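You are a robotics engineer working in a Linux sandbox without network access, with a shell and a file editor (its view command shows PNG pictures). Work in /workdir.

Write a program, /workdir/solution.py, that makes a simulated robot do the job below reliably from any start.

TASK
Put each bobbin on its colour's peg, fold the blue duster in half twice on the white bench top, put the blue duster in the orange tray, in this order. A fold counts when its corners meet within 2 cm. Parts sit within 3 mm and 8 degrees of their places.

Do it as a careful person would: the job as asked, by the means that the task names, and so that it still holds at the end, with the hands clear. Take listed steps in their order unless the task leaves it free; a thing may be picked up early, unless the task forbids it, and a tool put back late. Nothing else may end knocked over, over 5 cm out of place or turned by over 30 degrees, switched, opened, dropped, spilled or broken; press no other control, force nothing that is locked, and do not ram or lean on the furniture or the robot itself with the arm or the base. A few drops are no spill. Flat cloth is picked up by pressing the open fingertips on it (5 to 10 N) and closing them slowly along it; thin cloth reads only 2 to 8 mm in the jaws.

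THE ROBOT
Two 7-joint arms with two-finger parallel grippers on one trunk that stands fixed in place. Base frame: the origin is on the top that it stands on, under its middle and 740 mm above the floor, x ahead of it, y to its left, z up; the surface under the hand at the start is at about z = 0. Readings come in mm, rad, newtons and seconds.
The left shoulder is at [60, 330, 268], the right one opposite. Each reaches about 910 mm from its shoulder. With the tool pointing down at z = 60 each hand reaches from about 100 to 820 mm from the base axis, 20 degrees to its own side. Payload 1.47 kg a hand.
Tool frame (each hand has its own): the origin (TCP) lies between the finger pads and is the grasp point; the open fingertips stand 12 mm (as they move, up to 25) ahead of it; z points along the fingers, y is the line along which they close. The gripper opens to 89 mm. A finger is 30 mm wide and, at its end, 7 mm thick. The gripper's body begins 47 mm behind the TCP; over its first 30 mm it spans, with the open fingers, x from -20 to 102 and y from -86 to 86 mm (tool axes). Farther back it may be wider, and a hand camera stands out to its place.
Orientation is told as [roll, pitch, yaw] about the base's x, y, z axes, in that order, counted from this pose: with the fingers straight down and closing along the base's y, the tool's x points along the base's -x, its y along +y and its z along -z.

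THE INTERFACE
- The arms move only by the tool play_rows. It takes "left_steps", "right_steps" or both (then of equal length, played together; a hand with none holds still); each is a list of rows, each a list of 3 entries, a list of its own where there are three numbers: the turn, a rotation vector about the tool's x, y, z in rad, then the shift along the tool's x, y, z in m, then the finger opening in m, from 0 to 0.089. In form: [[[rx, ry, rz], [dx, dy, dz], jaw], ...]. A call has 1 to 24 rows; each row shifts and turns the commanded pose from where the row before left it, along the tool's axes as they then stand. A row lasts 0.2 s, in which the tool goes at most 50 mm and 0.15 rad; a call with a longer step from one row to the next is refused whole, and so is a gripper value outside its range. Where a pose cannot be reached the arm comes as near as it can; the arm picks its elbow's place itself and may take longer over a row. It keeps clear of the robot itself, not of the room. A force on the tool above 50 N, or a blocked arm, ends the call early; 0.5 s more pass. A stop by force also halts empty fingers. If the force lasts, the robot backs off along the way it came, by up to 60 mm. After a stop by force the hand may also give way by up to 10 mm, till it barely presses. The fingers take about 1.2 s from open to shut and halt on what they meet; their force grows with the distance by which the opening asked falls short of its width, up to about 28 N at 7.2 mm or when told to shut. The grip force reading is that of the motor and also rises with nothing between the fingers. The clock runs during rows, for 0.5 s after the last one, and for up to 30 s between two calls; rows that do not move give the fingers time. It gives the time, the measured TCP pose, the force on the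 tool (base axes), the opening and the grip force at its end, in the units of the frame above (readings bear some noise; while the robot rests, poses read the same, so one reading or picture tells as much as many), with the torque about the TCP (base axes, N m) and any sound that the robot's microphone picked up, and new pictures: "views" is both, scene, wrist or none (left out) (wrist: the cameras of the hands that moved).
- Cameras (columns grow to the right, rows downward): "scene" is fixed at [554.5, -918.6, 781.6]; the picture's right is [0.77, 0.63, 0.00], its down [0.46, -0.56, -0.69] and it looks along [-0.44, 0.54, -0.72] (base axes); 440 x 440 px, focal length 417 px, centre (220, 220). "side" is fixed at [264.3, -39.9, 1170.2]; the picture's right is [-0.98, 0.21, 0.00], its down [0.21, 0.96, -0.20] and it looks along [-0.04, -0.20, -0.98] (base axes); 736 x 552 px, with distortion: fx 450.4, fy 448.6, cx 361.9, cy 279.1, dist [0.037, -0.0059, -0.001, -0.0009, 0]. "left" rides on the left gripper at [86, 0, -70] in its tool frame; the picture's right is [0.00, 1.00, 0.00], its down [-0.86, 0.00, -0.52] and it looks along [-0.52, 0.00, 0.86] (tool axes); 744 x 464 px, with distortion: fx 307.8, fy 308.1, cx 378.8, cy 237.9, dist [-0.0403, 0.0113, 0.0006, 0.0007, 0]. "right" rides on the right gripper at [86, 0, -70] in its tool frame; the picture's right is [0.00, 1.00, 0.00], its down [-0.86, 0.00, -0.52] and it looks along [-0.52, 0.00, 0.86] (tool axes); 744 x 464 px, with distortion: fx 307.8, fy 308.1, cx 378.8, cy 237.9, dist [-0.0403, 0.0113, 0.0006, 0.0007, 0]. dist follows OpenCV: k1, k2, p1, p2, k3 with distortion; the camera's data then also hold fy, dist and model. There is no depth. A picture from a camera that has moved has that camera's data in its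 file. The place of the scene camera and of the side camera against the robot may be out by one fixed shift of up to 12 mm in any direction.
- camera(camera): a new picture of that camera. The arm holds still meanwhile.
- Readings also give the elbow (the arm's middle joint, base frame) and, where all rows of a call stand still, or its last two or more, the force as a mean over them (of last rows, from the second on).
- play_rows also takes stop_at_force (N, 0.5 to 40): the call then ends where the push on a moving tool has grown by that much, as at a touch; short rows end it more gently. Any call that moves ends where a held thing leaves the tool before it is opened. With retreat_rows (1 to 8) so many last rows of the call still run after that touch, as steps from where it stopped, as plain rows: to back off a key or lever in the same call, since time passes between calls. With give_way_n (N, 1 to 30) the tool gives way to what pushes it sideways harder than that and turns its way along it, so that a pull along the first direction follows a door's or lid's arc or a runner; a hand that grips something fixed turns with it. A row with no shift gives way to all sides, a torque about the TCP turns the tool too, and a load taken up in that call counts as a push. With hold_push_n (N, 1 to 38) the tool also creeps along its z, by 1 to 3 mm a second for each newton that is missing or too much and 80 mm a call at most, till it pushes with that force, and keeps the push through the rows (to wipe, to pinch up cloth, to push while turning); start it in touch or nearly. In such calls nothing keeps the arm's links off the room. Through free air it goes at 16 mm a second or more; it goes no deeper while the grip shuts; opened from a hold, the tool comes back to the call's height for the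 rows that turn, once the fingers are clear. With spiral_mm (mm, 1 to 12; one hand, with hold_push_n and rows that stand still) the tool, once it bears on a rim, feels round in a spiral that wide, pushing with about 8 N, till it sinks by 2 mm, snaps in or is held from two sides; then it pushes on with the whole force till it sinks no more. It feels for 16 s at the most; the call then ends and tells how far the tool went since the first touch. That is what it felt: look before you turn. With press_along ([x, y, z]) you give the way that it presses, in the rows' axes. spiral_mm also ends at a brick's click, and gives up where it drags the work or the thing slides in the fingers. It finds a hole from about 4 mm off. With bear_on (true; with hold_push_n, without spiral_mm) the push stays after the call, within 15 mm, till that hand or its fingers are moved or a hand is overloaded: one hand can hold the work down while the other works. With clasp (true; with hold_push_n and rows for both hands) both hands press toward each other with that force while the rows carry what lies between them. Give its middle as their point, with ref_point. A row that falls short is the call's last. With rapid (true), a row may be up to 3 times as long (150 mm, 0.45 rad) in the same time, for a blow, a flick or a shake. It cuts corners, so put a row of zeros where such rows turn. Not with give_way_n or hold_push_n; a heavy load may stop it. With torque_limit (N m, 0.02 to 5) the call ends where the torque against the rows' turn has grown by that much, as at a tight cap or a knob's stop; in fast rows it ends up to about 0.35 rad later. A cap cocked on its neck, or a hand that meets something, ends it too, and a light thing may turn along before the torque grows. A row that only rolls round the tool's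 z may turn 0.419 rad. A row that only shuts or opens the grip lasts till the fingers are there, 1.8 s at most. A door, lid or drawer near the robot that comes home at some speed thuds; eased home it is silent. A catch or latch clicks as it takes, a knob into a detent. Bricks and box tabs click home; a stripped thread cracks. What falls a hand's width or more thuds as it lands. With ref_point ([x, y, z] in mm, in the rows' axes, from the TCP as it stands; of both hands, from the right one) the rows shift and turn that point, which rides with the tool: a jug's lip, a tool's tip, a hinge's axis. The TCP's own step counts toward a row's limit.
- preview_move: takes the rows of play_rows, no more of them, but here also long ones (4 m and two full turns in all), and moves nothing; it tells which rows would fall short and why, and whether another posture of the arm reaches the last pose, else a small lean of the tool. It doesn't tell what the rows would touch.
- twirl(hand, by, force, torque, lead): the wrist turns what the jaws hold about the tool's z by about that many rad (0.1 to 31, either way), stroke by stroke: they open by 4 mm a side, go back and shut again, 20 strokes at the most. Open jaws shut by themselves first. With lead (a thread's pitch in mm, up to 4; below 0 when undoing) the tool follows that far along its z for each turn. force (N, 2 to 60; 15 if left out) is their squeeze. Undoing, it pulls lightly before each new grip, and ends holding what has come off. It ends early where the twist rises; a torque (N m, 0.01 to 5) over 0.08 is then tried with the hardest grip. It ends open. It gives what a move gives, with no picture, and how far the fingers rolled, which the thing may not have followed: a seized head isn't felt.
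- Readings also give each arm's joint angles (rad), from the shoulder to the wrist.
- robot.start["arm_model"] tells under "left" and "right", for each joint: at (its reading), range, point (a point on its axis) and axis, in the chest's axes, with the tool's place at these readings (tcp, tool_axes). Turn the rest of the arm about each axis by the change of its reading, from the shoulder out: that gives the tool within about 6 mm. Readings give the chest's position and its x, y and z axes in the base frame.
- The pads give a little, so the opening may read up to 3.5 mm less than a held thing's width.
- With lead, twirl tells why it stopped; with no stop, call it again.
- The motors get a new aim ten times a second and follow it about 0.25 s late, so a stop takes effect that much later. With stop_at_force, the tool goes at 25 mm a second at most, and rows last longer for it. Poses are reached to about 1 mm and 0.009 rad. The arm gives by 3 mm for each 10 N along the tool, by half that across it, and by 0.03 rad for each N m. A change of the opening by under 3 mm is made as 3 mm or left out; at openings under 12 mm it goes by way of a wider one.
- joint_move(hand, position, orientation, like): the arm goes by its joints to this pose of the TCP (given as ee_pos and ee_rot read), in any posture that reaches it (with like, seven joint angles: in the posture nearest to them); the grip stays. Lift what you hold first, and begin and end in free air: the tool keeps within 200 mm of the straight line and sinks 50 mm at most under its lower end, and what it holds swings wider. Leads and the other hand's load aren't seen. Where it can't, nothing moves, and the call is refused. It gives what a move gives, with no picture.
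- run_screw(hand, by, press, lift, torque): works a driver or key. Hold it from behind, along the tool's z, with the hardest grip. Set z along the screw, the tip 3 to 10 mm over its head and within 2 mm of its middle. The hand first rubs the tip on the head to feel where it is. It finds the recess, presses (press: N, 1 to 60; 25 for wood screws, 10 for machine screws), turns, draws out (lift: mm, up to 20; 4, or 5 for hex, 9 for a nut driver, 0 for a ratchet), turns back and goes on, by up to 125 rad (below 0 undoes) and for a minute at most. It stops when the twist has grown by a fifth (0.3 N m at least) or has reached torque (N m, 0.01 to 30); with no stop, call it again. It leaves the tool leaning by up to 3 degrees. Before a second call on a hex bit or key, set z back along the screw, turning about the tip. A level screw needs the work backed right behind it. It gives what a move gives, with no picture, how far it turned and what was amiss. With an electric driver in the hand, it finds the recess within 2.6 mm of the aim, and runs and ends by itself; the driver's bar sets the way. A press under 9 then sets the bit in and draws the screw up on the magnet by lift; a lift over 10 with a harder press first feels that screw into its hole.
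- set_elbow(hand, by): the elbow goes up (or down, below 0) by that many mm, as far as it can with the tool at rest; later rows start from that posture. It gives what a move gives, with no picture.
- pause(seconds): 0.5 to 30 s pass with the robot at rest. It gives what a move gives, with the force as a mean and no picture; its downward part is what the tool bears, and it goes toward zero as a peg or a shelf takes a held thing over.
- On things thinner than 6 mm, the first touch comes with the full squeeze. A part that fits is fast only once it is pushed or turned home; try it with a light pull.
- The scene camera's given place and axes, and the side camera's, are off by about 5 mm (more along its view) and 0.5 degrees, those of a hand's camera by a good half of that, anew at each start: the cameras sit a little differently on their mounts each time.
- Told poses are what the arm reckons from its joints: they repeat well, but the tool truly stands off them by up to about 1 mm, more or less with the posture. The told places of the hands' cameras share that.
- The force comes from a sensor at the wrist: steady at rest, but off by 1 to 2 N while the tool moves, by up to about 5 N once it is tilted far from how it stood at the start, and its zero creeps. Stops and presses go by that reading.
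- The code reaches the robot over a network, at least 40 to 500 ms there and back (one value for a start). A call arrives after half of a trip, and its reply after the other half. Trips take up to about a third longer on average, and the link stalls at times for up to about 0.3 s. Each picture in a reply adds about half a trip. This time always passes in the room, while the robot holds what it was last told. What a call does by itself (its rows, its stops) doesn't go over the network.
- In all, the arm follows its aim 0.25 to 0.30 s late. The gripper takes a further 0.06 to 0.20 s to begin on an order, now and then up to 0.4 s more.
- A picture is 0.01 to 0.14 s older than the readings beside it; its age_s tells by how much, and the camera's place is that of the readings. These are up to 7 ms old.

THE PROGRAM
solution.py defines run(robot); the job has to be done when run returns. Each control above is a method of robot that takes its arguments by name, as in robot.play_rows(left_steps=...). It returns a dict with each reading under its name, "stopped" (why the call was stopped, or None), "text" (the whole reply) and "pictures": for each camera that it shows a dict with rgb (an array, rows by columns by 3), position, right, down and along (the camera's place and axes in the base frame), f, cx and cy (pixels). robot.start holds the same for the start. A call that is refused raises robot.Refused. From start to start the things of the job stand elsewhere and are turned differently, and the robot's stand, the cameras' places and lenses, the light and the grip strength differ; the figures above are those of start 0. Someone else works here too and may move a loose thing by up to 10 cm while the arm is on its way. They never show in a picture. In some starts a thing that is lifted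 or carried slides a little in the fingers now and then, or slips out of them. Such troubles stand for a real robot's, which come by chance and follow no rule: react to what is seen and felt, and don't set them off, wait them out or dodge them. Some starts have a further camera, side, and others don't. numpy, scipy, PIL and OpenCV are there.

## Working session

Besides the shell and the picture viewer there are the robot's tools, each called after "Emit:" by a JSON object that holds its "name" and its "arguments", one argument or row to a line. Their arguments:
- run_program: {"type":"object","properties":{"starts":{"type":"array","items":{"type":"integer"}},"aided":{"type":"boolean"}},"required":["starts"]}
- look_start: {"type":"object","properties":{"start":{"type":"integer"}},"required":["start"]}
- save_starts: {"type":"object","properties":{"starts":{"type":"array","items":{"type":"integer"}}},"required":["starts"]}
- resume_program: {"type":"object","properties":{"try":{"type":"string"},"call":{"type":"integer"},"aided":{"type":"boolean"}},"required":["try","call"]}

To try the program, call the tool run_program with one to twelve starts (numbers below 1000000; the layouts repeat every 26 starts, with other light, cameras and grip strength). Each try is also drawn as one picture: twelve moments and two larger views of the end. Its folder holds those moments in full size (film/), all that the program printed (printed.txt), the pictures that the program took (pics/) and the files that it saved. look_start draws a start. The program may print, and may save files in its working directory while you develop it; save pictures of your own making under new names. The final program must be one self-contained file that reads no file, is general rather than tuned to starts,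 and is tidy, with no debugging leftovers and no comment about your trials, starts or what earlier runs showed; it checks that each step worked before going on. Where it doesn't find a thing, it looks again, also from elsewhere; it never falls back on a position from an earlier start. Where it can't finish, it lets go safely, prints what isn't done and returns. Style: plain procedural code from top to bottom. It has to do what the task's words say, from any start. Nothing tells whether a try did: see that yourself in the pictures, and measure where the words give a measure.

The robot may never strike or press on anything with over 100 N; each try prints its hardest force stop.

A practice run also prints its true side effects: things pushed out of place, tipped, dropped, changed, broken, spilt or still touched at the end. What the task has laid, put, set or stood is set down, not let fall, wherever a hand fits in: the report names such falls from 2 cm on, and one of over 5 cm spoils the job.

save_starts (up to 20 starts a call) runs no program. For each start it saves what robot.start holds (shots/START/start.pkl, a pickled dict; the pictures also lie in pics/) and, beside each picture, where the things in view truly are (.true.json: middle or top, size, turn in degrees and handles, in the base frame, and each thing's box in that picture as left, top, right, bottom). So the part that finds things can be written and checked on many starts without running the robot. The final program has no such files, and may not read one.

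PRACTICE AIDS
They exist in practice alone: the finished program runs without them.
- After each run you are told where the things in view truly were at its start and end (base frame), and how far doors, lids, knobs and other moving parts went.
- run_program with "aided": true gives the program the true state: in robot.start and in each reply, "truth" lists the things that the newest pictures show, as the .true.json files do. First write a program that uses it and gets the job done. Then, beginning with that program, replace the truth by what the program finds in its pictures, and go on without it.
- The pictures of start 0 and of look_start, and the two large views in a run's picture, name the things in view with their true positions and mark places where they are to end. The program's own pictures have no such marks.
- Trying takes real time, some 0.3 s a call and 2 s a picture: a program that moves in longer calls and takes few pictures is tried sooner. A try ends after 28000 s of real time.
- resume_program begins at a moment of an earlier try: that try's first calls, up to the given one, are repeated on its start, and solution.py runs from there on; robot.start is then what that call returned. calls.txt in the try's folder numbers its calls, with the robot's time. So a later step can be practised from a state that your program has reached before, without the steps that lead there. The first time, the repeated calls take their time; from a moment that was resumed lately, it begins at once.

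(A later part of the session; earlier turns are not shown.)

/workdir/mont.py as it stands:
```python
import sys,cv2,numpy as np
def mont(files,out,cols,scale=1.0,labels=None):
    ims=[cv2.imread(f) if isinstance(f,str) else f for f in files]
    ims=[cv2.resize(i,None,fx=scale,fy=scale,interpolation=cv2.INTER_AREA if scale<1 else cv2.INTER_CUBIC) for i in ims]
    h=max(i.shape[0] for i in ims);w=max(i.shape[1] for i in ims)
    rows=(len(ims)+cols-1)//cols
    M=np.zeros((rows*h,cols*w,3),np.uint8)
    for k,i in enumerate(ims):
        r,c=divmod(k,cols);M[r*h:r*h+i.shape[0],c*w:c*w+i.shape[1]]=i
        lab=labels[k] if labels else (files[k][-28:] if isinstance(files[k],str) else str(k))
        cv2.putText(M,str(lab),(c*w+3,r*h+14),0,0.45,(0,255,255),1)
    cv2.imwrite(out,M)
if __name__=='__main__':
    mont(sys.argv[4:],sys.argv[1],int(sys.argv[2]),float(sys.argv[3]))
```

Emit:
{"name": "run_program", "arguments": {
  "starts": [3,10,22,24,0,11],
  "aided": true
}}

```text
start 3: the program ran to its end; ended at 277 s after 194 calls; force stops 0; side effects: wiping cloth is still touched; picture: runs/008_start3/film.png
truly, at the start (base frame, mm): bobbin holder middle [25.0, -517.0, 24.0], turned 52.0 degrees; red wire bobbin middle [247.0, -567.0, 23.0], turned 81.0 degrees; white wire bobbin middle [378.0, -569.0, 23.0], turned 68.0 degrees; green wire bobbin middle [387.0, -497.0, 23.0], turned -112.0 degrees; blue wire bobbin middle [331.0, -741.0, 23.0], turned 96.0 degrees; black wire bobbin middle [280.0, -463.0, 23.0], turned -143.0 degrees; yellow wire bobbin middle [339.0, -669.0, 23.0], turned -1.0 degrees; blue duster middle [302.0, -249.0, 20.0], its own corners [[279.0, -280.0, 1.0], [196.0, -205.0, 1.0], [386.0, -241.0, 1.0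], [389.0, -383.0, 1.0]], 25% lying open; white bench top top [110.0, -260.0, 0.0], turned 90.0 degrees; cloth tray top [260.0, 125.0, 4.0], turned 90.0 degrees; orange tray middle [260.0, 125.0, 14.0], turned 90.0 degrees
truly, at the end (base frame, mm): bobbin holder middle [25.0, -517.0, 24.0], turned 52.0 degrees; red wire bobbin middle [9.0, -591.0, 33.0], turned 32.0 degrees; white wire bobbin middle [51.0, -537.0, 33.0], turned 12.0 degrees; green wire bobbin middle [94.0, -484.0, 33.0], turned -133.0 degrees; blue wire bobbin middle [-44.0, -549.0, 33.0], turned 41.0 degrees; black wire bobbin middle [-3.0, -496.0, 33.0], turned 137.0 degrees; yellow wire bobbin middle [40.0, -442.0, 33.0], turned -50.0 degrees; blue duster middle [336.0, -416.0, 13.0], its own corners [[355.0, -578.0, 3.0], [366.0, -297.0, 9.0], [379.0, -221.0, 13.0], [387.0, -363.0, 1.0]], 28% lying open; white bench top top [110.0, -260.0, 0.0], turned 90.0 degrees; cloth tray top [260.0, 125.0, 4.0], turned 90.0 degrees

start 10: the program ran to its end; ended at 266 s after 182 calls; force stops 0; side effects: wiping cloth is still touched; picture: runs/008_start10/film.png
truly, at the start (base frame, mm): bobbin holder middle [99.0, -523.0, 24.0], turned 143.0 degrees; red wire bobbin middle [211.0, -331.0, 23.0], turned -127.0 degrees; white wire bobbin middle [402.0, -315.0, 23.0], turned -165.0 degrees; green wire bobbin middle [321.0, -304.0, 23.0], turned 60.0 degrees; blue wire bobbin middle [301.0, -411.0, 23.0], turned -99.0 degrees; black wire bobbin middle [431.0, -456.0, 23.0], turned -1.0 degrees; yellow wire bobbin middle [343.0, -569.0, 23.0], turned -167.0 degrees; blue duster middle [339.0, -68.0, 20.0], its own corners [[311.0, -86.0, 1.0], [261.0, 19.0, 3.0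], [400.0, -87.0, 1.0], [354.0, -229.0, 1.0]], 23% lying open; white bench top top [160.0, -110.0, 0.0], turned 90.0 degrees; cloth tray top [310.0, 275.0, 4.0], turned 90.0 degrees; orange tray middle [310.0, 275.0, 14.0], turned 90.0 degrees
truly, at the end (base frame, mm): bobbin holder middle [99.0, -523.0, 24.0], turned 143.0 degrees; red wire bobbin middle [173.0, -536.0, 33.0], turned 156.0 degrees; white wire bobbin middle [119.0, -495.0, 33.0], turned 122.0 degrees; green wire bobbin middle [65.0, -454.0, 33.0], turned -49.0 degrees; blue wire bobbin middle [132.0, -590.0, 33.0], turned -155.0 degrees; black wire bobbin middle [78.0, -550.0, 33.0], turned -68.0 degrees; yellow wire bobbin middle [24.0, -509.0, 33.0], turned 132.0 degrees; blue duster middle [384.0, -231.0, 10.0], its own corners [[398.0, -469.0, 23.0], [335.0, -267.0, 1.0], [425.0, 28.0, 1.0], [478.0, -196.0, 16.0]], 37% lying open; white bench top top [160.0, -110.0, 0.0], turned 90.0 degrees; cloth tray top [310.0, 275.0, 4.0], turned 90.0 degrees

start 22: the program ran to its end; ended at 295 s after 181 calls; force stops 0; side effects: wiping cloth is still touched; picture: runs/008_start22/film.png
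truly, at the start (base frame, mm): bobbin holder middle [85.0, -573.0, 24.0], turned -124.0 degrees; red wire bobbin middle [313.0, -521.0, 23.0], turned 109.0 degrees; white wire bobbin middle [447.0, -532.0, 23.0], turned 90.0 degrees; green wire bobbin middle [170.0, -367.0, 23.0], turned -73.0 degrees; blue wire bobbin middle [449.0, -712.0, 23.0], turned -104.0 degrees; black wire bobbin middle [392.0, -593.0, 23.0], turned 82.0 degrees; yellow wire bobbin middle [460.0, -636.0, 23.0], turned -7.0 degrees; blue duster middle [344.0, -152.0, 21.0], its own corners [[330.0, -182.0, 1.0], [218.0, -113.0, 1.0], [418.0, -135.0, 1.0], [458.0, -275.0, 9.0]], 24% lying open; white bench top top [160.0, -210.0, 0.0], turned 90.0 degrees; cloth tray top [310.0, 175.0, 4.0], turned 90.0 degrees; orange tray middle [310.0, 175.0, 14.0], turned 90.0 degrees
truly, at the end (base frame, mm): bobbin holder middle [86.0, -573.0, 24.0], turned -124.0 degrees; red wire bobbin middle [95.0, -498.0, 33.0], turned 68.0 degrees; white wire bobbin middle [57.0, -554.0, 33.0], turned 11.0 degrees; green wire bobbin middle [20.0, -610.0, 33.0], turned -137.0 degrees; blue wire bobbin middle [151.0, -535.0, 33.0], turned -111.0 degrees; black wire bobbin middle [114.0, -592.0, 33.0], turned 42.0 degrees; yellow wire bobbin middle [76.0, -648.0, 33.0], turned -56.0 degrees; blue duster middle [397.0, -311.0, 11.0], its own corners [[396.0, -547.0, 45.0], [414.0, -280.0, 4.0], [394.0, -52.0, 3.0], [342.0, -272.0, 1.0]], 40% lying open; white bench top top [160.0, -210.0, 0.0], turned 90.0 degrees; cloth tray top [310.0, 175.0, 4.0], turned 90.0 degrees

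start 24: the program ran to its end; ended at 248 s after 174 calls; force stops 1, the hardest at 50 N; side effects: wiping cloth is still touched; picture: runs/008_start24/film.png
truly, at the start (base frame, mm): bobbin holder middle [188.0, -115.0, 24.0], turned -6.0 degrees; red wire bobbin middle [442.0, -328.0, 23.0], turned -144.0 degrees; white wire bobbin middle [371.0, -118.0, 23.0], turned -110.0 degrees; green wire bobbin middle [221.0, -339.0, 23.0], turned -69.0 degrees; blue wire bobbin middle [316.0, -249.0, 23.0], turned 134.0 degrees; black wire bobbin middle [409.0, -201.0, 23.0], turned -172.0 degrees; yellow wire bobbin middle [318.0, -343.0, 23.0], turned -85.0 degrees; blue duster middle [355.0, 122.0, 21.0], its own corners [[334.0, 92.0, 1.0], [254.0, 175.0, 1.0], [418.0, 119.0, 1.0], [441.0, -18.0, 9.0]], 24% lying open; white bench top top [160.0, 90.0, 0.0], turned 90.0 degrees; cloth tray top [310.0, 475.0, 4.0], turned 90.0 degrees; orange tray middle [310.0, 475.0, 14.0], turned 90.0 degrees
truly, at the end (base frame, mm): bobbin holder middle [188.0, -115.0, 24.0], turned -6.0 degrees; red wire bobbin middle [116.0, -141.0, 33.0], turned -72.0 degrees; white wire bobbin middle [184.0, -150.0, 33.0], turned -90.0 degrees; green wire bobbin middle [251.0, -157.0, 33.0], turned -69.0 degrees; blue wire bobbin middle [124.0, -74.0, 33.0], turned -167.0 degrees; black wire bobbin middle [191.0, -81.0, 33.0], turned -130.0 degrees; yellow wire bobbin middle [259.0, -89.0, 33.0], turned -32.0 degrees; blue duster middle [386.0, -257.0, 10.0], its own corners [[390.0, -464.0, 30.0], [428.0, -175.0, 1.0], [395.0, 9.0, 3.0], [426.0, -284.0, 1.0]], 50% lying open; white bench top top [160.0, 90.0, 0.0], turned 90.0 degrees; cloth tray top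 [310.0, 475.0, 4.0], turned 90.0 degrees

start 0: the program ran to its end; ended at 407 s after 246 calls; force stops 0; side effects: wiping cloth is still touched; picture: runs/008_start0/film.png
truly, at the start (base frame, mm): bobbin holder middle [61.0, -539.0, 24.0], turned 91.0 degrees; red wire bobbin middle [276.0, -560.0, 23.0], turned 75.0 degrees; white wire bobbin middle [372.0, -533.0, 23.0], turned -3.0 degrees; green wire bobbin middle [382.0, -600.0, 23.0], turned 54.0 degrees; blue wire bobbin middle [393.0, -397.0, 23.0], turned 12.0 degrees; black wire bobbin middle [303.0, -465.0, 23.0], turned -161.0 degrees; yellow wire bobbin middle [319.0, -702.0, 23.0], turned 135.0 degrees; blue duster middle [256.0, -198.0, 19.0], its own corners [[223.0, -225.0, 1.0], [145.0, -143.0, 1.0], [313.0, -187.0, 1.0], [335.0, -334.0, 1.0]], 29% lying open; white bench top top [110.0, -260.0, 0.0], turned 90.0 degrees; cloth tray top [260.0, 125.0, 4.0], turned 90.0 degrees; orange tray middle [260.0, 125.0, 14.0], turned 90.0 degrees
truly, at the end (base frame, mm): bobbin holder middle [61.0, -539.0, 24.0], turned 91.0 degrees; red wire bobbin middle [96.0, -606.0, 33.0], turned 40.0 degrees; white wire bobbin middle [96.0, -539.0, 33.0], turned -129.0 degrees; green wire bobbin middle [95.0, -471.0, 33.0], turned 28.0 degrees; blue wire bobbin middle [28.0, -607.0, 33.0], turned -66.0 degrees; black wire bobbin middle [27.0, -539.0, 33.0], turned 140.0 degrees; yellow wire bobbin middle [27.0, -471.0, 33.0], turned 88.0 degrees; blue duster middle [366.0, -434.0, 11.0], its own corners [[304.0, -584.0, 1.0], [361.0, -250.0, 1.0], [396.0, -256.0, 2.0], [379.0, -493.0, 1.0]], 33% lying open; white bench top top [110.0, -260.0, 0.0], turned 90.0 degrees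; cloth tray top [260.0, 125.0, 4.0], turned 90.0 degrees

start 11: the program ran to its end; ended at 318 s after 215 calls; force stops 1, the hardest at 50 N; side effects: wiping cloth is still touched; picture: runs/008_start11/film.png
truly, at the start (base frame, mm): bobbin holder middle [225.0, -561.0, 24.0], turned -120.0 degrees; red wire bobbin middle [206.0, -213.0, 23.0], turned -19.0 degrees; white wire bobbin middle [433.0, -327.0, 23.0], turned -70.0 degrees; green wire bobbin middle [466.0, -480.0, 23.0], turned -24.0 degrees; blue wire bobbin middle [292.0, -388.0, 23.0], turned 125.0 degrees; black wire bobbin middle [329.0, -310.0, 23.0], turned 125.0 degrees; yellow wire bobbin middle [452.0, -582.0, 23.0], turned 40.0 degrees; blue duster middle [326.0, -79.0, 21.0], its own corners [[310.0, -102.0, 1.0], [213.0, -52.0, 8.0], [370.0, -63.0, 1.0], [417.0, -200.0, 17.0]], 24% lying open; white bench top top [160.0, -110.0, 0.0], turned 90.0 degrees; cloth tray top [310.0, 275.0, 4.0], turned 90.0 degrees
truly, at the end (base frame, mm): bobbin holder middle [225.0, -561.0, 24.0], turned -120.0 degrees; red wire bobbin middle [230.0, -485.0, 33.0], turned -99.0 degrees; white wire bobbin middle [196.0, -544.0, 33.0], turned -132.0 degrees; green wire bobbin middle [162.0, -603.0, 33.0], turned -15.0 degrees; blue wire bobbin middle [288.0, -520.0, 33.0], turned 84.0 degrees; black wire bobbin middle [255.0, -578.0, 33.0], turned 70.0 degrees; yellow wire bobbin middle [220.0, -637.0, 33.0], turned 11.0 degrees; blue duster middle [406.0, -220.0, 10.0], its own corners [[378.0, -460.0, 21.0], [339.0, -197.0, 6.0], [498.0, 25.0, 1.0], [294.0, -148.0, 1.0]], 37% lying open; white bench top top [160.0, -110.0, 0.0], turned 90.0 degrees; cloth tray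 top [310.0, 275.0, 4.0], turned 90.0 degrees
```

```bash
cd /workdir; for s in 3 10 22 24 0 11; do echo == $s; grep -E "refused|sweep|GAVE|stand up|pitch None" runs/008_start$s/log.txt | cut -c1-170 | head -8;  sed -n '/KEPT bobbins/,$p' runs/008_start$s/log.txt | grep -v -e KEPT -e "None$" | cut -c1-210; done
```

```text
== 3
[117|177|c83] refused right [  51.3 -536.7  118. ] (-2.43, -1.26, 0.90, 2.99, 0.87, 1.36, -0.70) 0.91
[119|179|c85] refused right [  51.3 -536.7  118. ] (-2.43, -1.26, 0.90, 2.99, 0.87, 1.36, -0.70) 0.45
[120|180|c87] refused right [  51.3 -536.7  118. ] (-2.43, -1.26, 0.90, 2.99, 0.87, 1.36, -0.70) 0.23
[183|263|c145] tray ((261.00, 124.00), (276.00, 270.00), 90.00)
[186|267|c148]    cloth heap ((279, -280, 1), (196, -205, 1), (386, -241, 1), (389, -383, 1)) 0.25 top 61.00 l=[380, 446, 400]/88.9 r=[380, -447, 400]/88.4
[214|318|c160] pinch left [ 367.8 -177.8] touch 22.90 26.70 gap 5.90 2.40
[220|341|c163]    cloth hanging ((372, -337, 146), (324, -292, 263), (348, -363, 557), (290, -320, 280)) 0.09 top 593.00 l=[334, -300, 570]/2.4 r=[380, -447, 400]/88.4
[225|359|c165]    cloth laid ((365, -183, 1), (252, -26, 2), (357, -22, 176), (246, -126, 1)) 0.21 top 236.00 l=[334, 29, 224]/2.4 r=[380, -447, 400]/88.4
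[231|374|c170] tip [ 340. -220.] [-0.3  1. ]
[250|448|c179] pinch right [ 333.9 -198.9] touch 26.50 29.70 gap 5.90 3.50
[250|450|c180]    cloth pinched ((356, -187, 14), (254, -29, 11), (362, -25, 178), (250, -157, 1)) 0.19 top 236.00 l=[334, 28, 224]/2.4 r=[332, -199, 66]/3.5
[266|509|c188]    cloth hanging ((375, -20, 545), (375, 35, 279), (385, -7, 154), (423, -61, 277)) 0.08 top 596.00 l=[379, 445, 400]/88.9 r=[333, -50, 580]/3.3
[273|538|c191]    cloth laid ((355, -578, 3), (366, -297, 9), (379, -221, 13), (387, -363, 1)) 0.28 top 42.00 l=[379, 445, 400]/88.9 r=[334, -590, 43]/3.5
== 10
[184|263|c135] tray ((309.00, 268.00), (282.00, 270.00), 90.00)
[188|268|c138]    cloth heap ((311, -86, 1), (261, 19, 3), (400, -87, 1), (354, -229, 1)) 0.23 top 70.00 l=[379, 446, 400]/88.8 r=[380, -447, 400]/88.8
[209|306|c150] pinch left [430.3 -33.6] touch 23.80 27.30 gap 4.10 3.60
[216|327|c153]    cloth hanging ((436, -163, 167), (419, -174, 285), (413, -220, 544), (389, -212, 299)) 0.09 top 606.00 l=[386, -170, 570]/3.6 r=[380, -446, 400]/88.8
[221|344|c155]    cloth laid ((423, -31, 7), (338, 154, 5), (412, 145, 165), (334, 51, 11)) 0.20 top 244.00 l=[386, 161, 224]/3.6 r=[380, -446, 400]/88.8
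[225|363|c159] tip [410. -26.] [-0.1  1. ]
[240|417|c168] pinch right [407.1  -4.2] touch 22.30 25.80 gap 2.90 2.90
[240|420|c169]    cloth pinched ((421, -6, 41), (337, 154, 5), (412, 145, 165), (335, 31, 13)) 0.21 top 244.00 l=[386, 160, 224]/3.6 r=[406, -6, 65]/2.9
[253|473|c176]    cloth hanging ((403, 102, 580), (361, 13, 217), (403, 143, 71), (389, 169, 259)) 0.10 top 592.00 l=[379, 446, 400]/88.3 r=[384, 80, 580]/2.9
[261|497|c179]    cloth laid ((398, -469, 23), (335, -267, 1), (425, 28, 1), (478, -196, 16)) 0.37 top 42.00 l=[379, 446, 400]/88.3 r=[384, -463, 47]/2.9
== 22
[201|274|c133] tray ((309.00, 169.00), (270.00, 276.00), -0.00)
[206|279|c136]    cloth heap ((330, -182, 1), (218, -113, 1), (418, -135, 1), (458, -275, 9)) 0.24 top 70.00 l=[379, 446, 400]/88.8 r=[380, -446, 400]/88.8
[230|319|c148] pinch left [445.9 -90.9] touch 24.10 28.30 gap 11.10 4.10
[236|337|c151]    cloth hanging ((406, -334, 123), (342, -183, 222), (417, -297, 525), (422, -238, 342)) 0.09 top 586.00 l=[381, -250, 570]/3.5 r=[380, -446, 400]/88.8
[242|351|c153]    cloth laid ((422, -204, 10), (331, 16, 1), (402, 67, 148), (413, 37, 1)) 0.20 top 230.00 l=[382, 80, 225]/3.5 r=[380, -446, 400]/88.8
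[250|370|c158] tip [ 424. -200.] [-0.3  0.9]
[266|420|c167] pinch right [ 416.8 -179.2] touch 23.10 26.50 gap 2.70 2.70
[266|423|c168]    cloth pinched ((429, -175, 69), (333, 13, 1), (402, 67, 148), (400, 15, 1)) 0.21 top 230.00 l=[382, 80, 225]/3.5 r=[417, -180, 67]/2.7
[281|470|c175]    cloth hanging ((383, 3, 593), (444, -43, 245), (423, 75, 67), (390, 43, 229)) 0.09 top 593.00 l=[379, 446, 400]/88.8 r=[380, -1, 581]/2.7
[289|494|c178]    cloth laid ((396, -546, 46), (414, -280, 4), (394, -52, 3), (342, -272, 1)) 0.40 top 46.00 l=[379, 446, 400]/88.8 r=[384, -540, 44]/2.7
== 24
[162|238|c126] tray ((289.08, 360.17), (145.25, 300.47), 70.82)
[167|244|c130]    cloth heap ((334, 92, 1), (254, 175, 1), (418, 119, 1), (441, -18, 9)) 0.24 top 70.00 l=[380, 446, 400]/88.8 r=[380, -447, 400]/88.8
[190|296|c141] pinch left [435.  186.5] touch 23.60 27.50 gap 6.30 2.40
[197|319|c144]    cloth hanging ((361, -222, 143), (371, -119, 274), (457, -207, 526), (384, -259, 281)) 0.09 top 587.00 l=[386, -172, 569]/2.4 r=[380, -447, 400]/88.8
[202|333|c146]    cloth laid ((364, -98, 3), (303, 171, 1), (431, 166, 140), (408, -6, 3)) 0.24 top 227.00 l=[389, 159, 223]/2.4 r=[380, -447, 400]/88.8
[208|346|c151] tip [360. -94.] [-0.2  1. ]
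[223|387|c160] pinch right [356.4 -72.3] touch 23.80 27.50 gap 4.50 4.50
[223|389|c161]    cloth pinched ((357, -76, 50), (293, 159, 1), (432, 170, 140), (413, -37, 3)) 0.24 top 227.00 l=[389, 159, 224]/2.4 r=[354, -75, 66]/4.5
[237|439|c168]    cloth hanging ((398, 91, 574), (437, 167, 243), (389, 124, 81), (416, 65, 283)) 0.10 top 590.00 l=[380, 447, 401]/88.5 r=[388, 79, 581]/3.9
[244|467|c171]    cloth laid ((390, -464, 31), (428, -175, 1), (395, 9, 3), (426, -284, 1)) 0.49 top 56.00 l=[380, 447, 401]/88.5 r=[388, -462, 48]/3.9
== 0
[27|31|c16] refused right [  61.4 -516.4  118. ] (-2.31, -1.68, 0.90, 3.13, 0.98, 1.59, -0.73) 0.69
[29|33|c18] refused right [  61.4 -516.4  118. ] (-2.31, -1.68, 0.90, 3.13, 0.98, 1.59, -0.73) 0.35
[29|34|c19] refused right [ 102.  -510.7  140.7] (-2.15, -1.50, 0.79, 3.02, 0.81, 1.56, -0.38) 0.17
[32|36|c22] refused right [  61.4 -516.4  118. ] (-2.31, -1.68, 0.90, 3.13, 0.98, 1.59, -0.73) 0.17
[138|187|c88] stand up white [ 406.  -494.4   55.1] [ 405.4 -494.1   58.6]
[199|253|c129] ?sweep stopped (right hand): the held thing left the tool; the commanded pose is now the measured one [ 174.7 -545.3  126.2] (-0.98, -0.63, 0.11, 2.90, 0.1
[301|372|c197] tray ((258.00, 121.00), (276.00, 270.00), 90.00)
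[305|377|c200]    cloth heap ((223, -225, 1), (145, -143, 1), (313, -187, 1), (335, -334, 1)) 0.29 top 62.00 l=[380, 446, 400]/88.8 r=[379, -446, 400]/88.8
[333|440|c212] pinch left [ 332.4 -125. ] touch 24.40 28.50 gap 3.60 3.10
[340|463|c215]    cloth hanging ((318, -292, 152), (346, -298, 250), (350, -350, 530), (303, -326, 293)) 0.09 top 592.00 l=[334, -302, 569]/3.1 r=[379, -446, 400]/88.8
[346|482|c217]    cloth laid ((284, -156, 1), (306, -12, 1), (337, 22, 162), (299, -90, 17)) 0.17 top 231.00 l=[334, 29, 224]/3.1 r=[379, -446, 400]/88.8
[352|501|c222] tip [ 272. -152.] [-0.3  1. ]
[373|567|c231] pinch right [ 266.4 -130.7] touch 24.90 29.00 gap 6.50 2.40
[373|569|c232]    cloth pinched ((269, -179, 39), (306, -12, 1), (336, 23, 162), (310, -114, 51)) 0.17 top 231.00 l=[333, 28, 224]/3.1 r=[265, -133, 66]/2.4
[392|633|c240]    cloth hanging ((317, -105, 525), (371, 40, 240), (382, -45, 167), (401, -85, 373)) 0.11 top 597.00 l=[380, 447, 400]/88.8 r=[333, -50, 581]/2.4
[400|661|c243]    cloth laid ((304, -584, 1), (361, -250, 1), (396, -256, 2), (379, -493, 1)) 0.33 top 53.00 l=[380, 446, 400]/88.8 r=[334, -593, 46]/2.4
== 11
[104|155|c72] ?sweep stopped (right hand): the held thing left the tool; the commanded pose is now the measured one [ 161.5 -603.   117.8] (-0.99, -0.37, -0.00, 2.74, 0.0
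[116|170|c80] stand up green [ 331. -584.  -30.] [ 331. -583.  -30.]
[228|301|c168] tray ((309.00, 268.00), (270.00, 282.00), 0.00)
[232|306|c171]    cloth heap ((310, -102, 1), (213, -52, 8), (370, -63, 1), (417, -200, 17)) 0.24 top 75.00 l=[379, 446, 400]/88.8 r=[380, -447, 400]/88.8
[260|355|c183] pinch left [394.9 -17.9] touch 24.10 27.40 gap 6.10 3.60
[266|376|c186]    cloth hanging ((421, -183, 151), (376, -90, 273), (412, -204, 545), (386, -239, 310)) 0.08 top 595.00 l=[380, -170, 570]/3.6 r=[380, -447, 400]/88.8
[271|395|c188]    cloth laid ((401, -29, 3), (310, 156, 5), (398, 154, 172), (406, 45, 11)) 0.17 top 241.00 l=[382, 160, 224]/3.6 r=[380, -447, 400]/88.8
[276|412|c192] tip [400. -28.] [0. 1.]
[291|465|c201] pinch right [400.9  -6. ] touch 22.50 26.00 gap 1.70 1.70
[291|467|c202]    cloth pinched ((397, -3, 39), (310, 156, 5), (399, 155, 172), (397, 22, 17)) 0.18 top 241.00 l=[382, 160, 224]/3.6 r=[399, -8, 66]/1.7
[305|512|c209]    cloth hanging ((397, 96, 564), (349, 65, 206), (386, 157, 64), (328, 158, 240)) 0.09 top 590.00 l=[379, 446, 400]/88.8 r=[380, 83, 580]/1.7
[312|537|c212]    cloth laid ((378, -460, 21), (339, -197, 6), (498, 25, 1), (294, -148, 1)) 0.37 top 39.00 l=[379, 446, 400]/88.8 r=[382, -461, 46]/1.7
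```

```bash
cd /workdir && python3 mont.py v/a.png 3 0.75 $(for s in 3 10 22 24 0 11; do ls runs/008_start$s/pics/*_left.png | tail -1; done)
```

```text
(no output)
```

View /workdir/v/a.png

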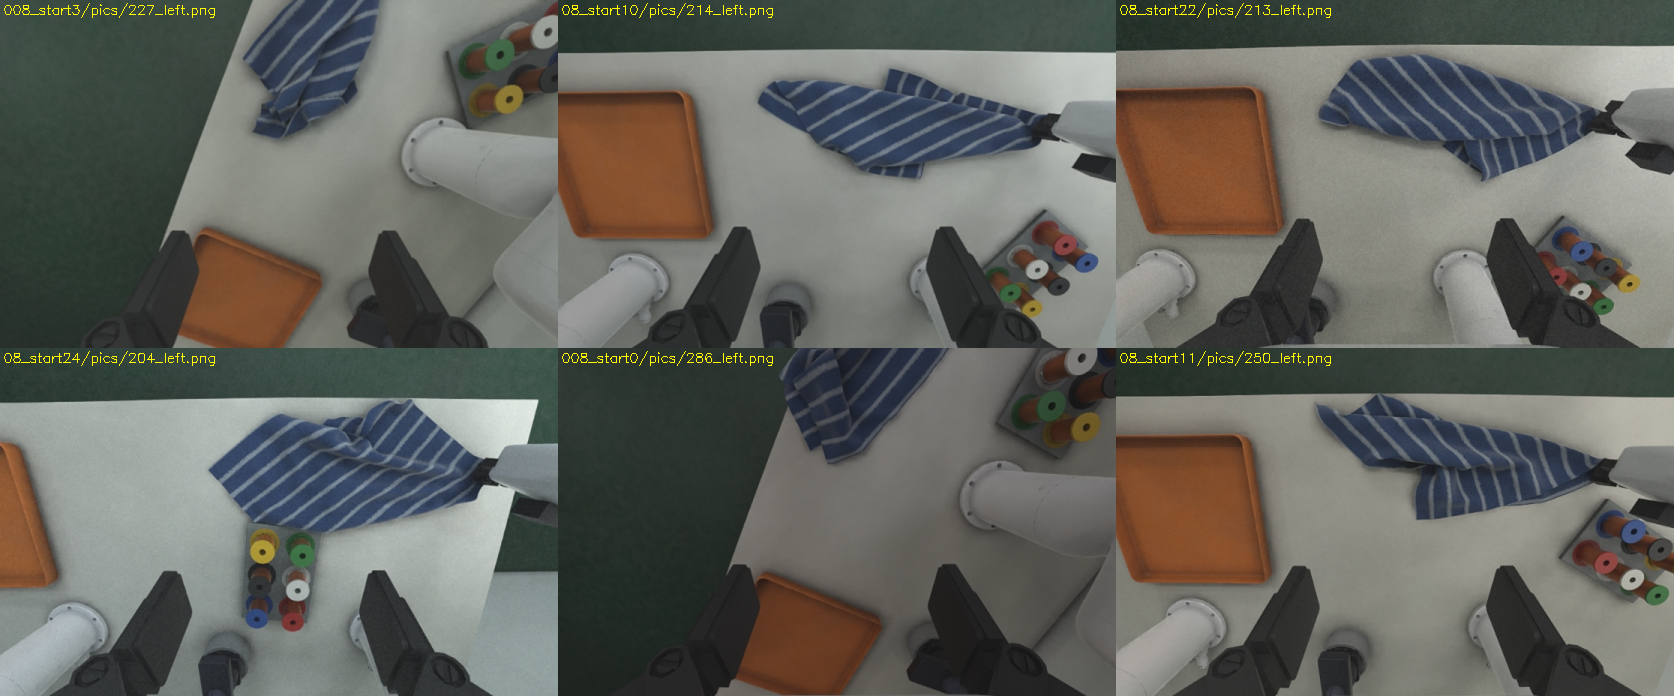

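```bash
cd /workdir && cat runs/008_start24/printed.txt | head; grep -v -E "holder \[|truth over" runs/008_start24/log.txt | sed -n '5,60p' | cut -c1-130 | head -34; echo; grep -v -E "holder \[|truth over" runs/008_start11/log.txt | sed -n '/sweep/,/KEPT/p' | cut -c1-130 | head -14; echo;  grep -v -E "holder \[|truth over" runs/008_start0/log.txt | sed -n '/bobbin white/,/KEPT/p' | cut -c1-130 | head -40; grep -c . runs/008_start0/calls.txt; grep -i stop runs/008_start24/calls.txt | head
```

```text
[27|47|c16] spots {red: [ 442.1 -327.6    0. ], yellow: [ 318.6 -343.     0. ], green: [ 221.7 -338.4    0. ], blue: [ 316.7 -247.
[27|47|c16] bobbin red [ 442.1 -327.6    0. ] pitch 0
[38|57|c19] take red [ 442.1 -327.6    0. ] ([ 442.9 -327.8    0. ], 0.95)
[40|59|c21] take red [ 442.9 -327.8    0. ] ([ 443.2 -327.8    0. ], 0.95)
[46|65|c24] lifted 40.50
[54|80|c31] lowered [0.4 0.4 0.4] (0.10, -2.20, 4.20)
[58|85|c34] seated red ([ 117.1 -141.1], 0.98) [ 117.  -141.1]
[58|85|c34] bobbin white [ 371.  -116.4    0. ] pitch 0
[61|91|c38] take white [ 371.  -116.4    0. ] ([ 372.  -116.7    0. ], 0.94)
[63|93|c40] take white [ 372.  -116.7    0. ] ([ 372.3 -116.4    0. ], 0.94)
[68|98|c43] lifted 40.50
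[75|111|c49] lowered [ 0.6  0.2 -0.2] (0.20, 0.80, -1.70)
[77|116|c52] seated white ([ 184.8 -148.7], 0.98) [ 184.7 -148.3]
[77|116|c52] bobbin green [ 221.7 -338.4    0. ] pitch -15
[79|120|c55] take green [ 221.7 -338.4    0. ] ([ 220.8 -338.1    0. ], 0.95)
[81|123|c57] take green [ 220.8 -338.1    0. ] ([ 221.5 -338.2    0. ], 0.87)
[86|128|c60] lifted 40.80
[93|142|c66] lowered [1.  0.3 0.6] (0.90, 0.10, -1.70)
[95|146|c69] seated green ([ 251.8 -156. ], 0.96) [ 251.8 -155.7]
[95|146|c69] bobbin blue [ 316.7 -247.9    0. ] pitch 0
[97|149|c72] take blue [ 316.7 -247.9    0. ] ([ 316.6 -247.8    0. ], 0.86)
[98|152|c74] take blue [ 316.6 -247.8    0. ] ([ 317.1 -248.     0. ], 0.87)
[103|157|c77] lifted 40.80
[109|167|c83] lowered [-0.1  0.5 34.9] (-0.10, 0.10, -1.80)
[113|172|c84] spiral [ 0.1 -0.2 -0.3]
[115|175|c87] seated blue ([124.3 -72.6], 0.95) [124.2 -72.9]
[115|175|c87] bobbin black [ 409.3 -199.8    0. ] pitch 0
[117|179|c90] take black [ 409.3 -199.8    0. ] ([ 410.  -200.4    0. ], 0.88)
[119|181|c92] take black [ 410.  -200.4    0. ] ([ 410.5 -200.4    0. ], 0.85)
[124|187|c95] lifted 40.50
[131|197|c101] lowered [ 0.1  0.1 -0.2] (0.20, 0.20, -1.70)
[133|200|c104] seated black ([191.6 -80.1], 0.86) [191.9 -80.3]
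[133|200|c104] bobbin yellow [ 318.6 -343.     0. ] pitch 0
[138|205|c108] take yellow [ 318.6 -343.     0. ] ([ 319.3 -341.4    0. ], 0.89)

[104|155|c72] ?sweep stopped (right hand): the held thing left the tool; the commanded pose is now the measured one [ 161.5 -603. 
[116|170|c80] stand up green [ 331. -584.  -30.] [ 331. -583.  -30.]
[123|175|c84] lifted 40.70
[139|191|c92] bobbin green [  99.8 -725.8    0. ] pitch 0
[145|198|c97] take green [  99.8 -725.8    0. ] ([ 104.2 -730.6    0. ], 0.86)
[147|200|c99] take green [ 104.2 -730.6    0. ] ([ 104.2 -730.9    0. ], 0.92)
[152|205|c102] lifted 40.30
[159|214|c108] lowered [ 0.1  0.2 -0.2] (-0.80, 1.30, 3.30)
[162|219|c111] seated green ([ 161.8 -602.5], 0.90) [ 161.6 -602.7]
[162|219|c111] bobbin blue [ 292.  -388.7    0. ] pitch -8
[164|223|c114] take blue [ 292.  -388.7    0. ] ([ 292.3 -388.5    0. ], 0.86)
[166|225|c116] take blue [ 292.3 -388.5    0. ] ([ 292.2 -388.5    0. ], 0.94)
[172|231|c119] lifted 39.90
[178|242|c125] lowered [ 0.3  0.2 -0.2] (0.30, 0.30, -2.50)

[114|158|c67] bobbin white [ 374.2 -532.3    0. ] pitch 0
[118|163|c71] take white [ 374.2 -532.3    0. ] ([ 372.8 -532.3    0. ], 0.87)
[120|165|c73] take white [ 372.8 -532.3    0. ] ([ 373.  -532.6    0. ], 0.44)
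[126|171|c76] lifted 7.70
[126|171|c76] bobbin white [ 373.  -532.6    0. ] pitch 0
[127|174|c79] take white [ 373.  -532.6    0. ] None
[138|187|c88] stand up white [ 406.  -494.4   55.1] [ 405.4 -494.1   58.6]
[146|193|c92] lifted 40.80
[157|204|c100] bobbin white [ 174.2 -725.2    0. ] pitch 0
[162|210|c104] take white [ 174.2 -725.2    0. ] ([ 170.4 -727.3    0. ], 0.90)
[165|213|c106] take white [ 170.4 -727.3    0. ] ([ 170.1 -727.5    0. ], 0.39)
[171|218|c109] lifted 40.80
[177|227|c115] lowered [ 0.5 -0.1 36.4] (-0.20, 0.30, -1.70)
[182|233|c116] spiral [-0.8 -0.   0.7]
[184|237|c119] seated white ([  98.1 -537.5], 0.85) [  97.3 -537.9]
[184|237|c119] bobbin black [ 304.8 -465.1    0. ] pitch 0
[188|241|c123] take black [ 304.8 -465.1    0. ] ([ 304.2 -465.1    0. ], 0.71)
[190|244|c125] take black [ 304.2 -465.1    0. ] ([ 304.3 -465.1    0. ], 0.44)
[197|250|c128] lifted 40.80
[199|253|c129] ?sweep stopped (right hand): the held thing left the tool; the commanded pose is now the measured one [ 174.7 -545.
[205|260|c133] bobbin black [ 248.3 -528.2    0. ] pitch 0
[207|264|c136] take black [ 248.3 -528.2    0. ] ([ 247.4 -528.1    0. ], 0.65)
[210|266|c138] take black [ 247.4 -528.1    0. ] ([ 247.1 -528.5    0. ], 0.44)
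[215|271|c141] lifted 40.30
[223|281|c148] lowered [-0.5 -1.5 34.8] (-1.00, 0.10, -1.00)
[228|289|c149] spiral [-2.  -0.1  0.1]
[231|293|c152] seated black ([  29.3 -538.7], 0.58) [  29.6 -538.9]
[231|293|c152] bobbin red [ 278.9 -559.3    0. ] pitch 0
[235|298|c156] take red [ 278.9 -559.3    0. ] ([ 278.1 -559.3    0. ], 0.91)
[237|300|c158] take red [ 278.1 -559.3    0. ] ([ 277.9 -559.1    0. ], 0.92)
[244|306|c161] lifted 40.30
[250|314|c167] lowered [-0.8 -0.6 35. ] (0.10, -0.10, -2.00)
[258|326|c168] spiral [-1.7 -0.8  0.6]
[262|330|c171] seated red ([  97.9 -605.9], 0.93) [  98.4 -605.8]
[262|330|c171] bobbin blue [ 394.5 -395.9    0. ] pitch 0
[266|335|c175] take blue [ 394.5 -395.9    0. ] ([ 394.3 -395.7    0. ], 0.89)
[268|337|c177] take blue [ 394.3 -395.7    0. ] ([ 394.4 -396.1    0. ], 0.86)
[274|342|c180] lifted 40.80
[284|353|c187] lowered [-0.4 -0.6 37. ] (-1.30, -0.60, -1.30)
[288|360|c188] spiral [-1.6 -1.1  2.1]
242
```

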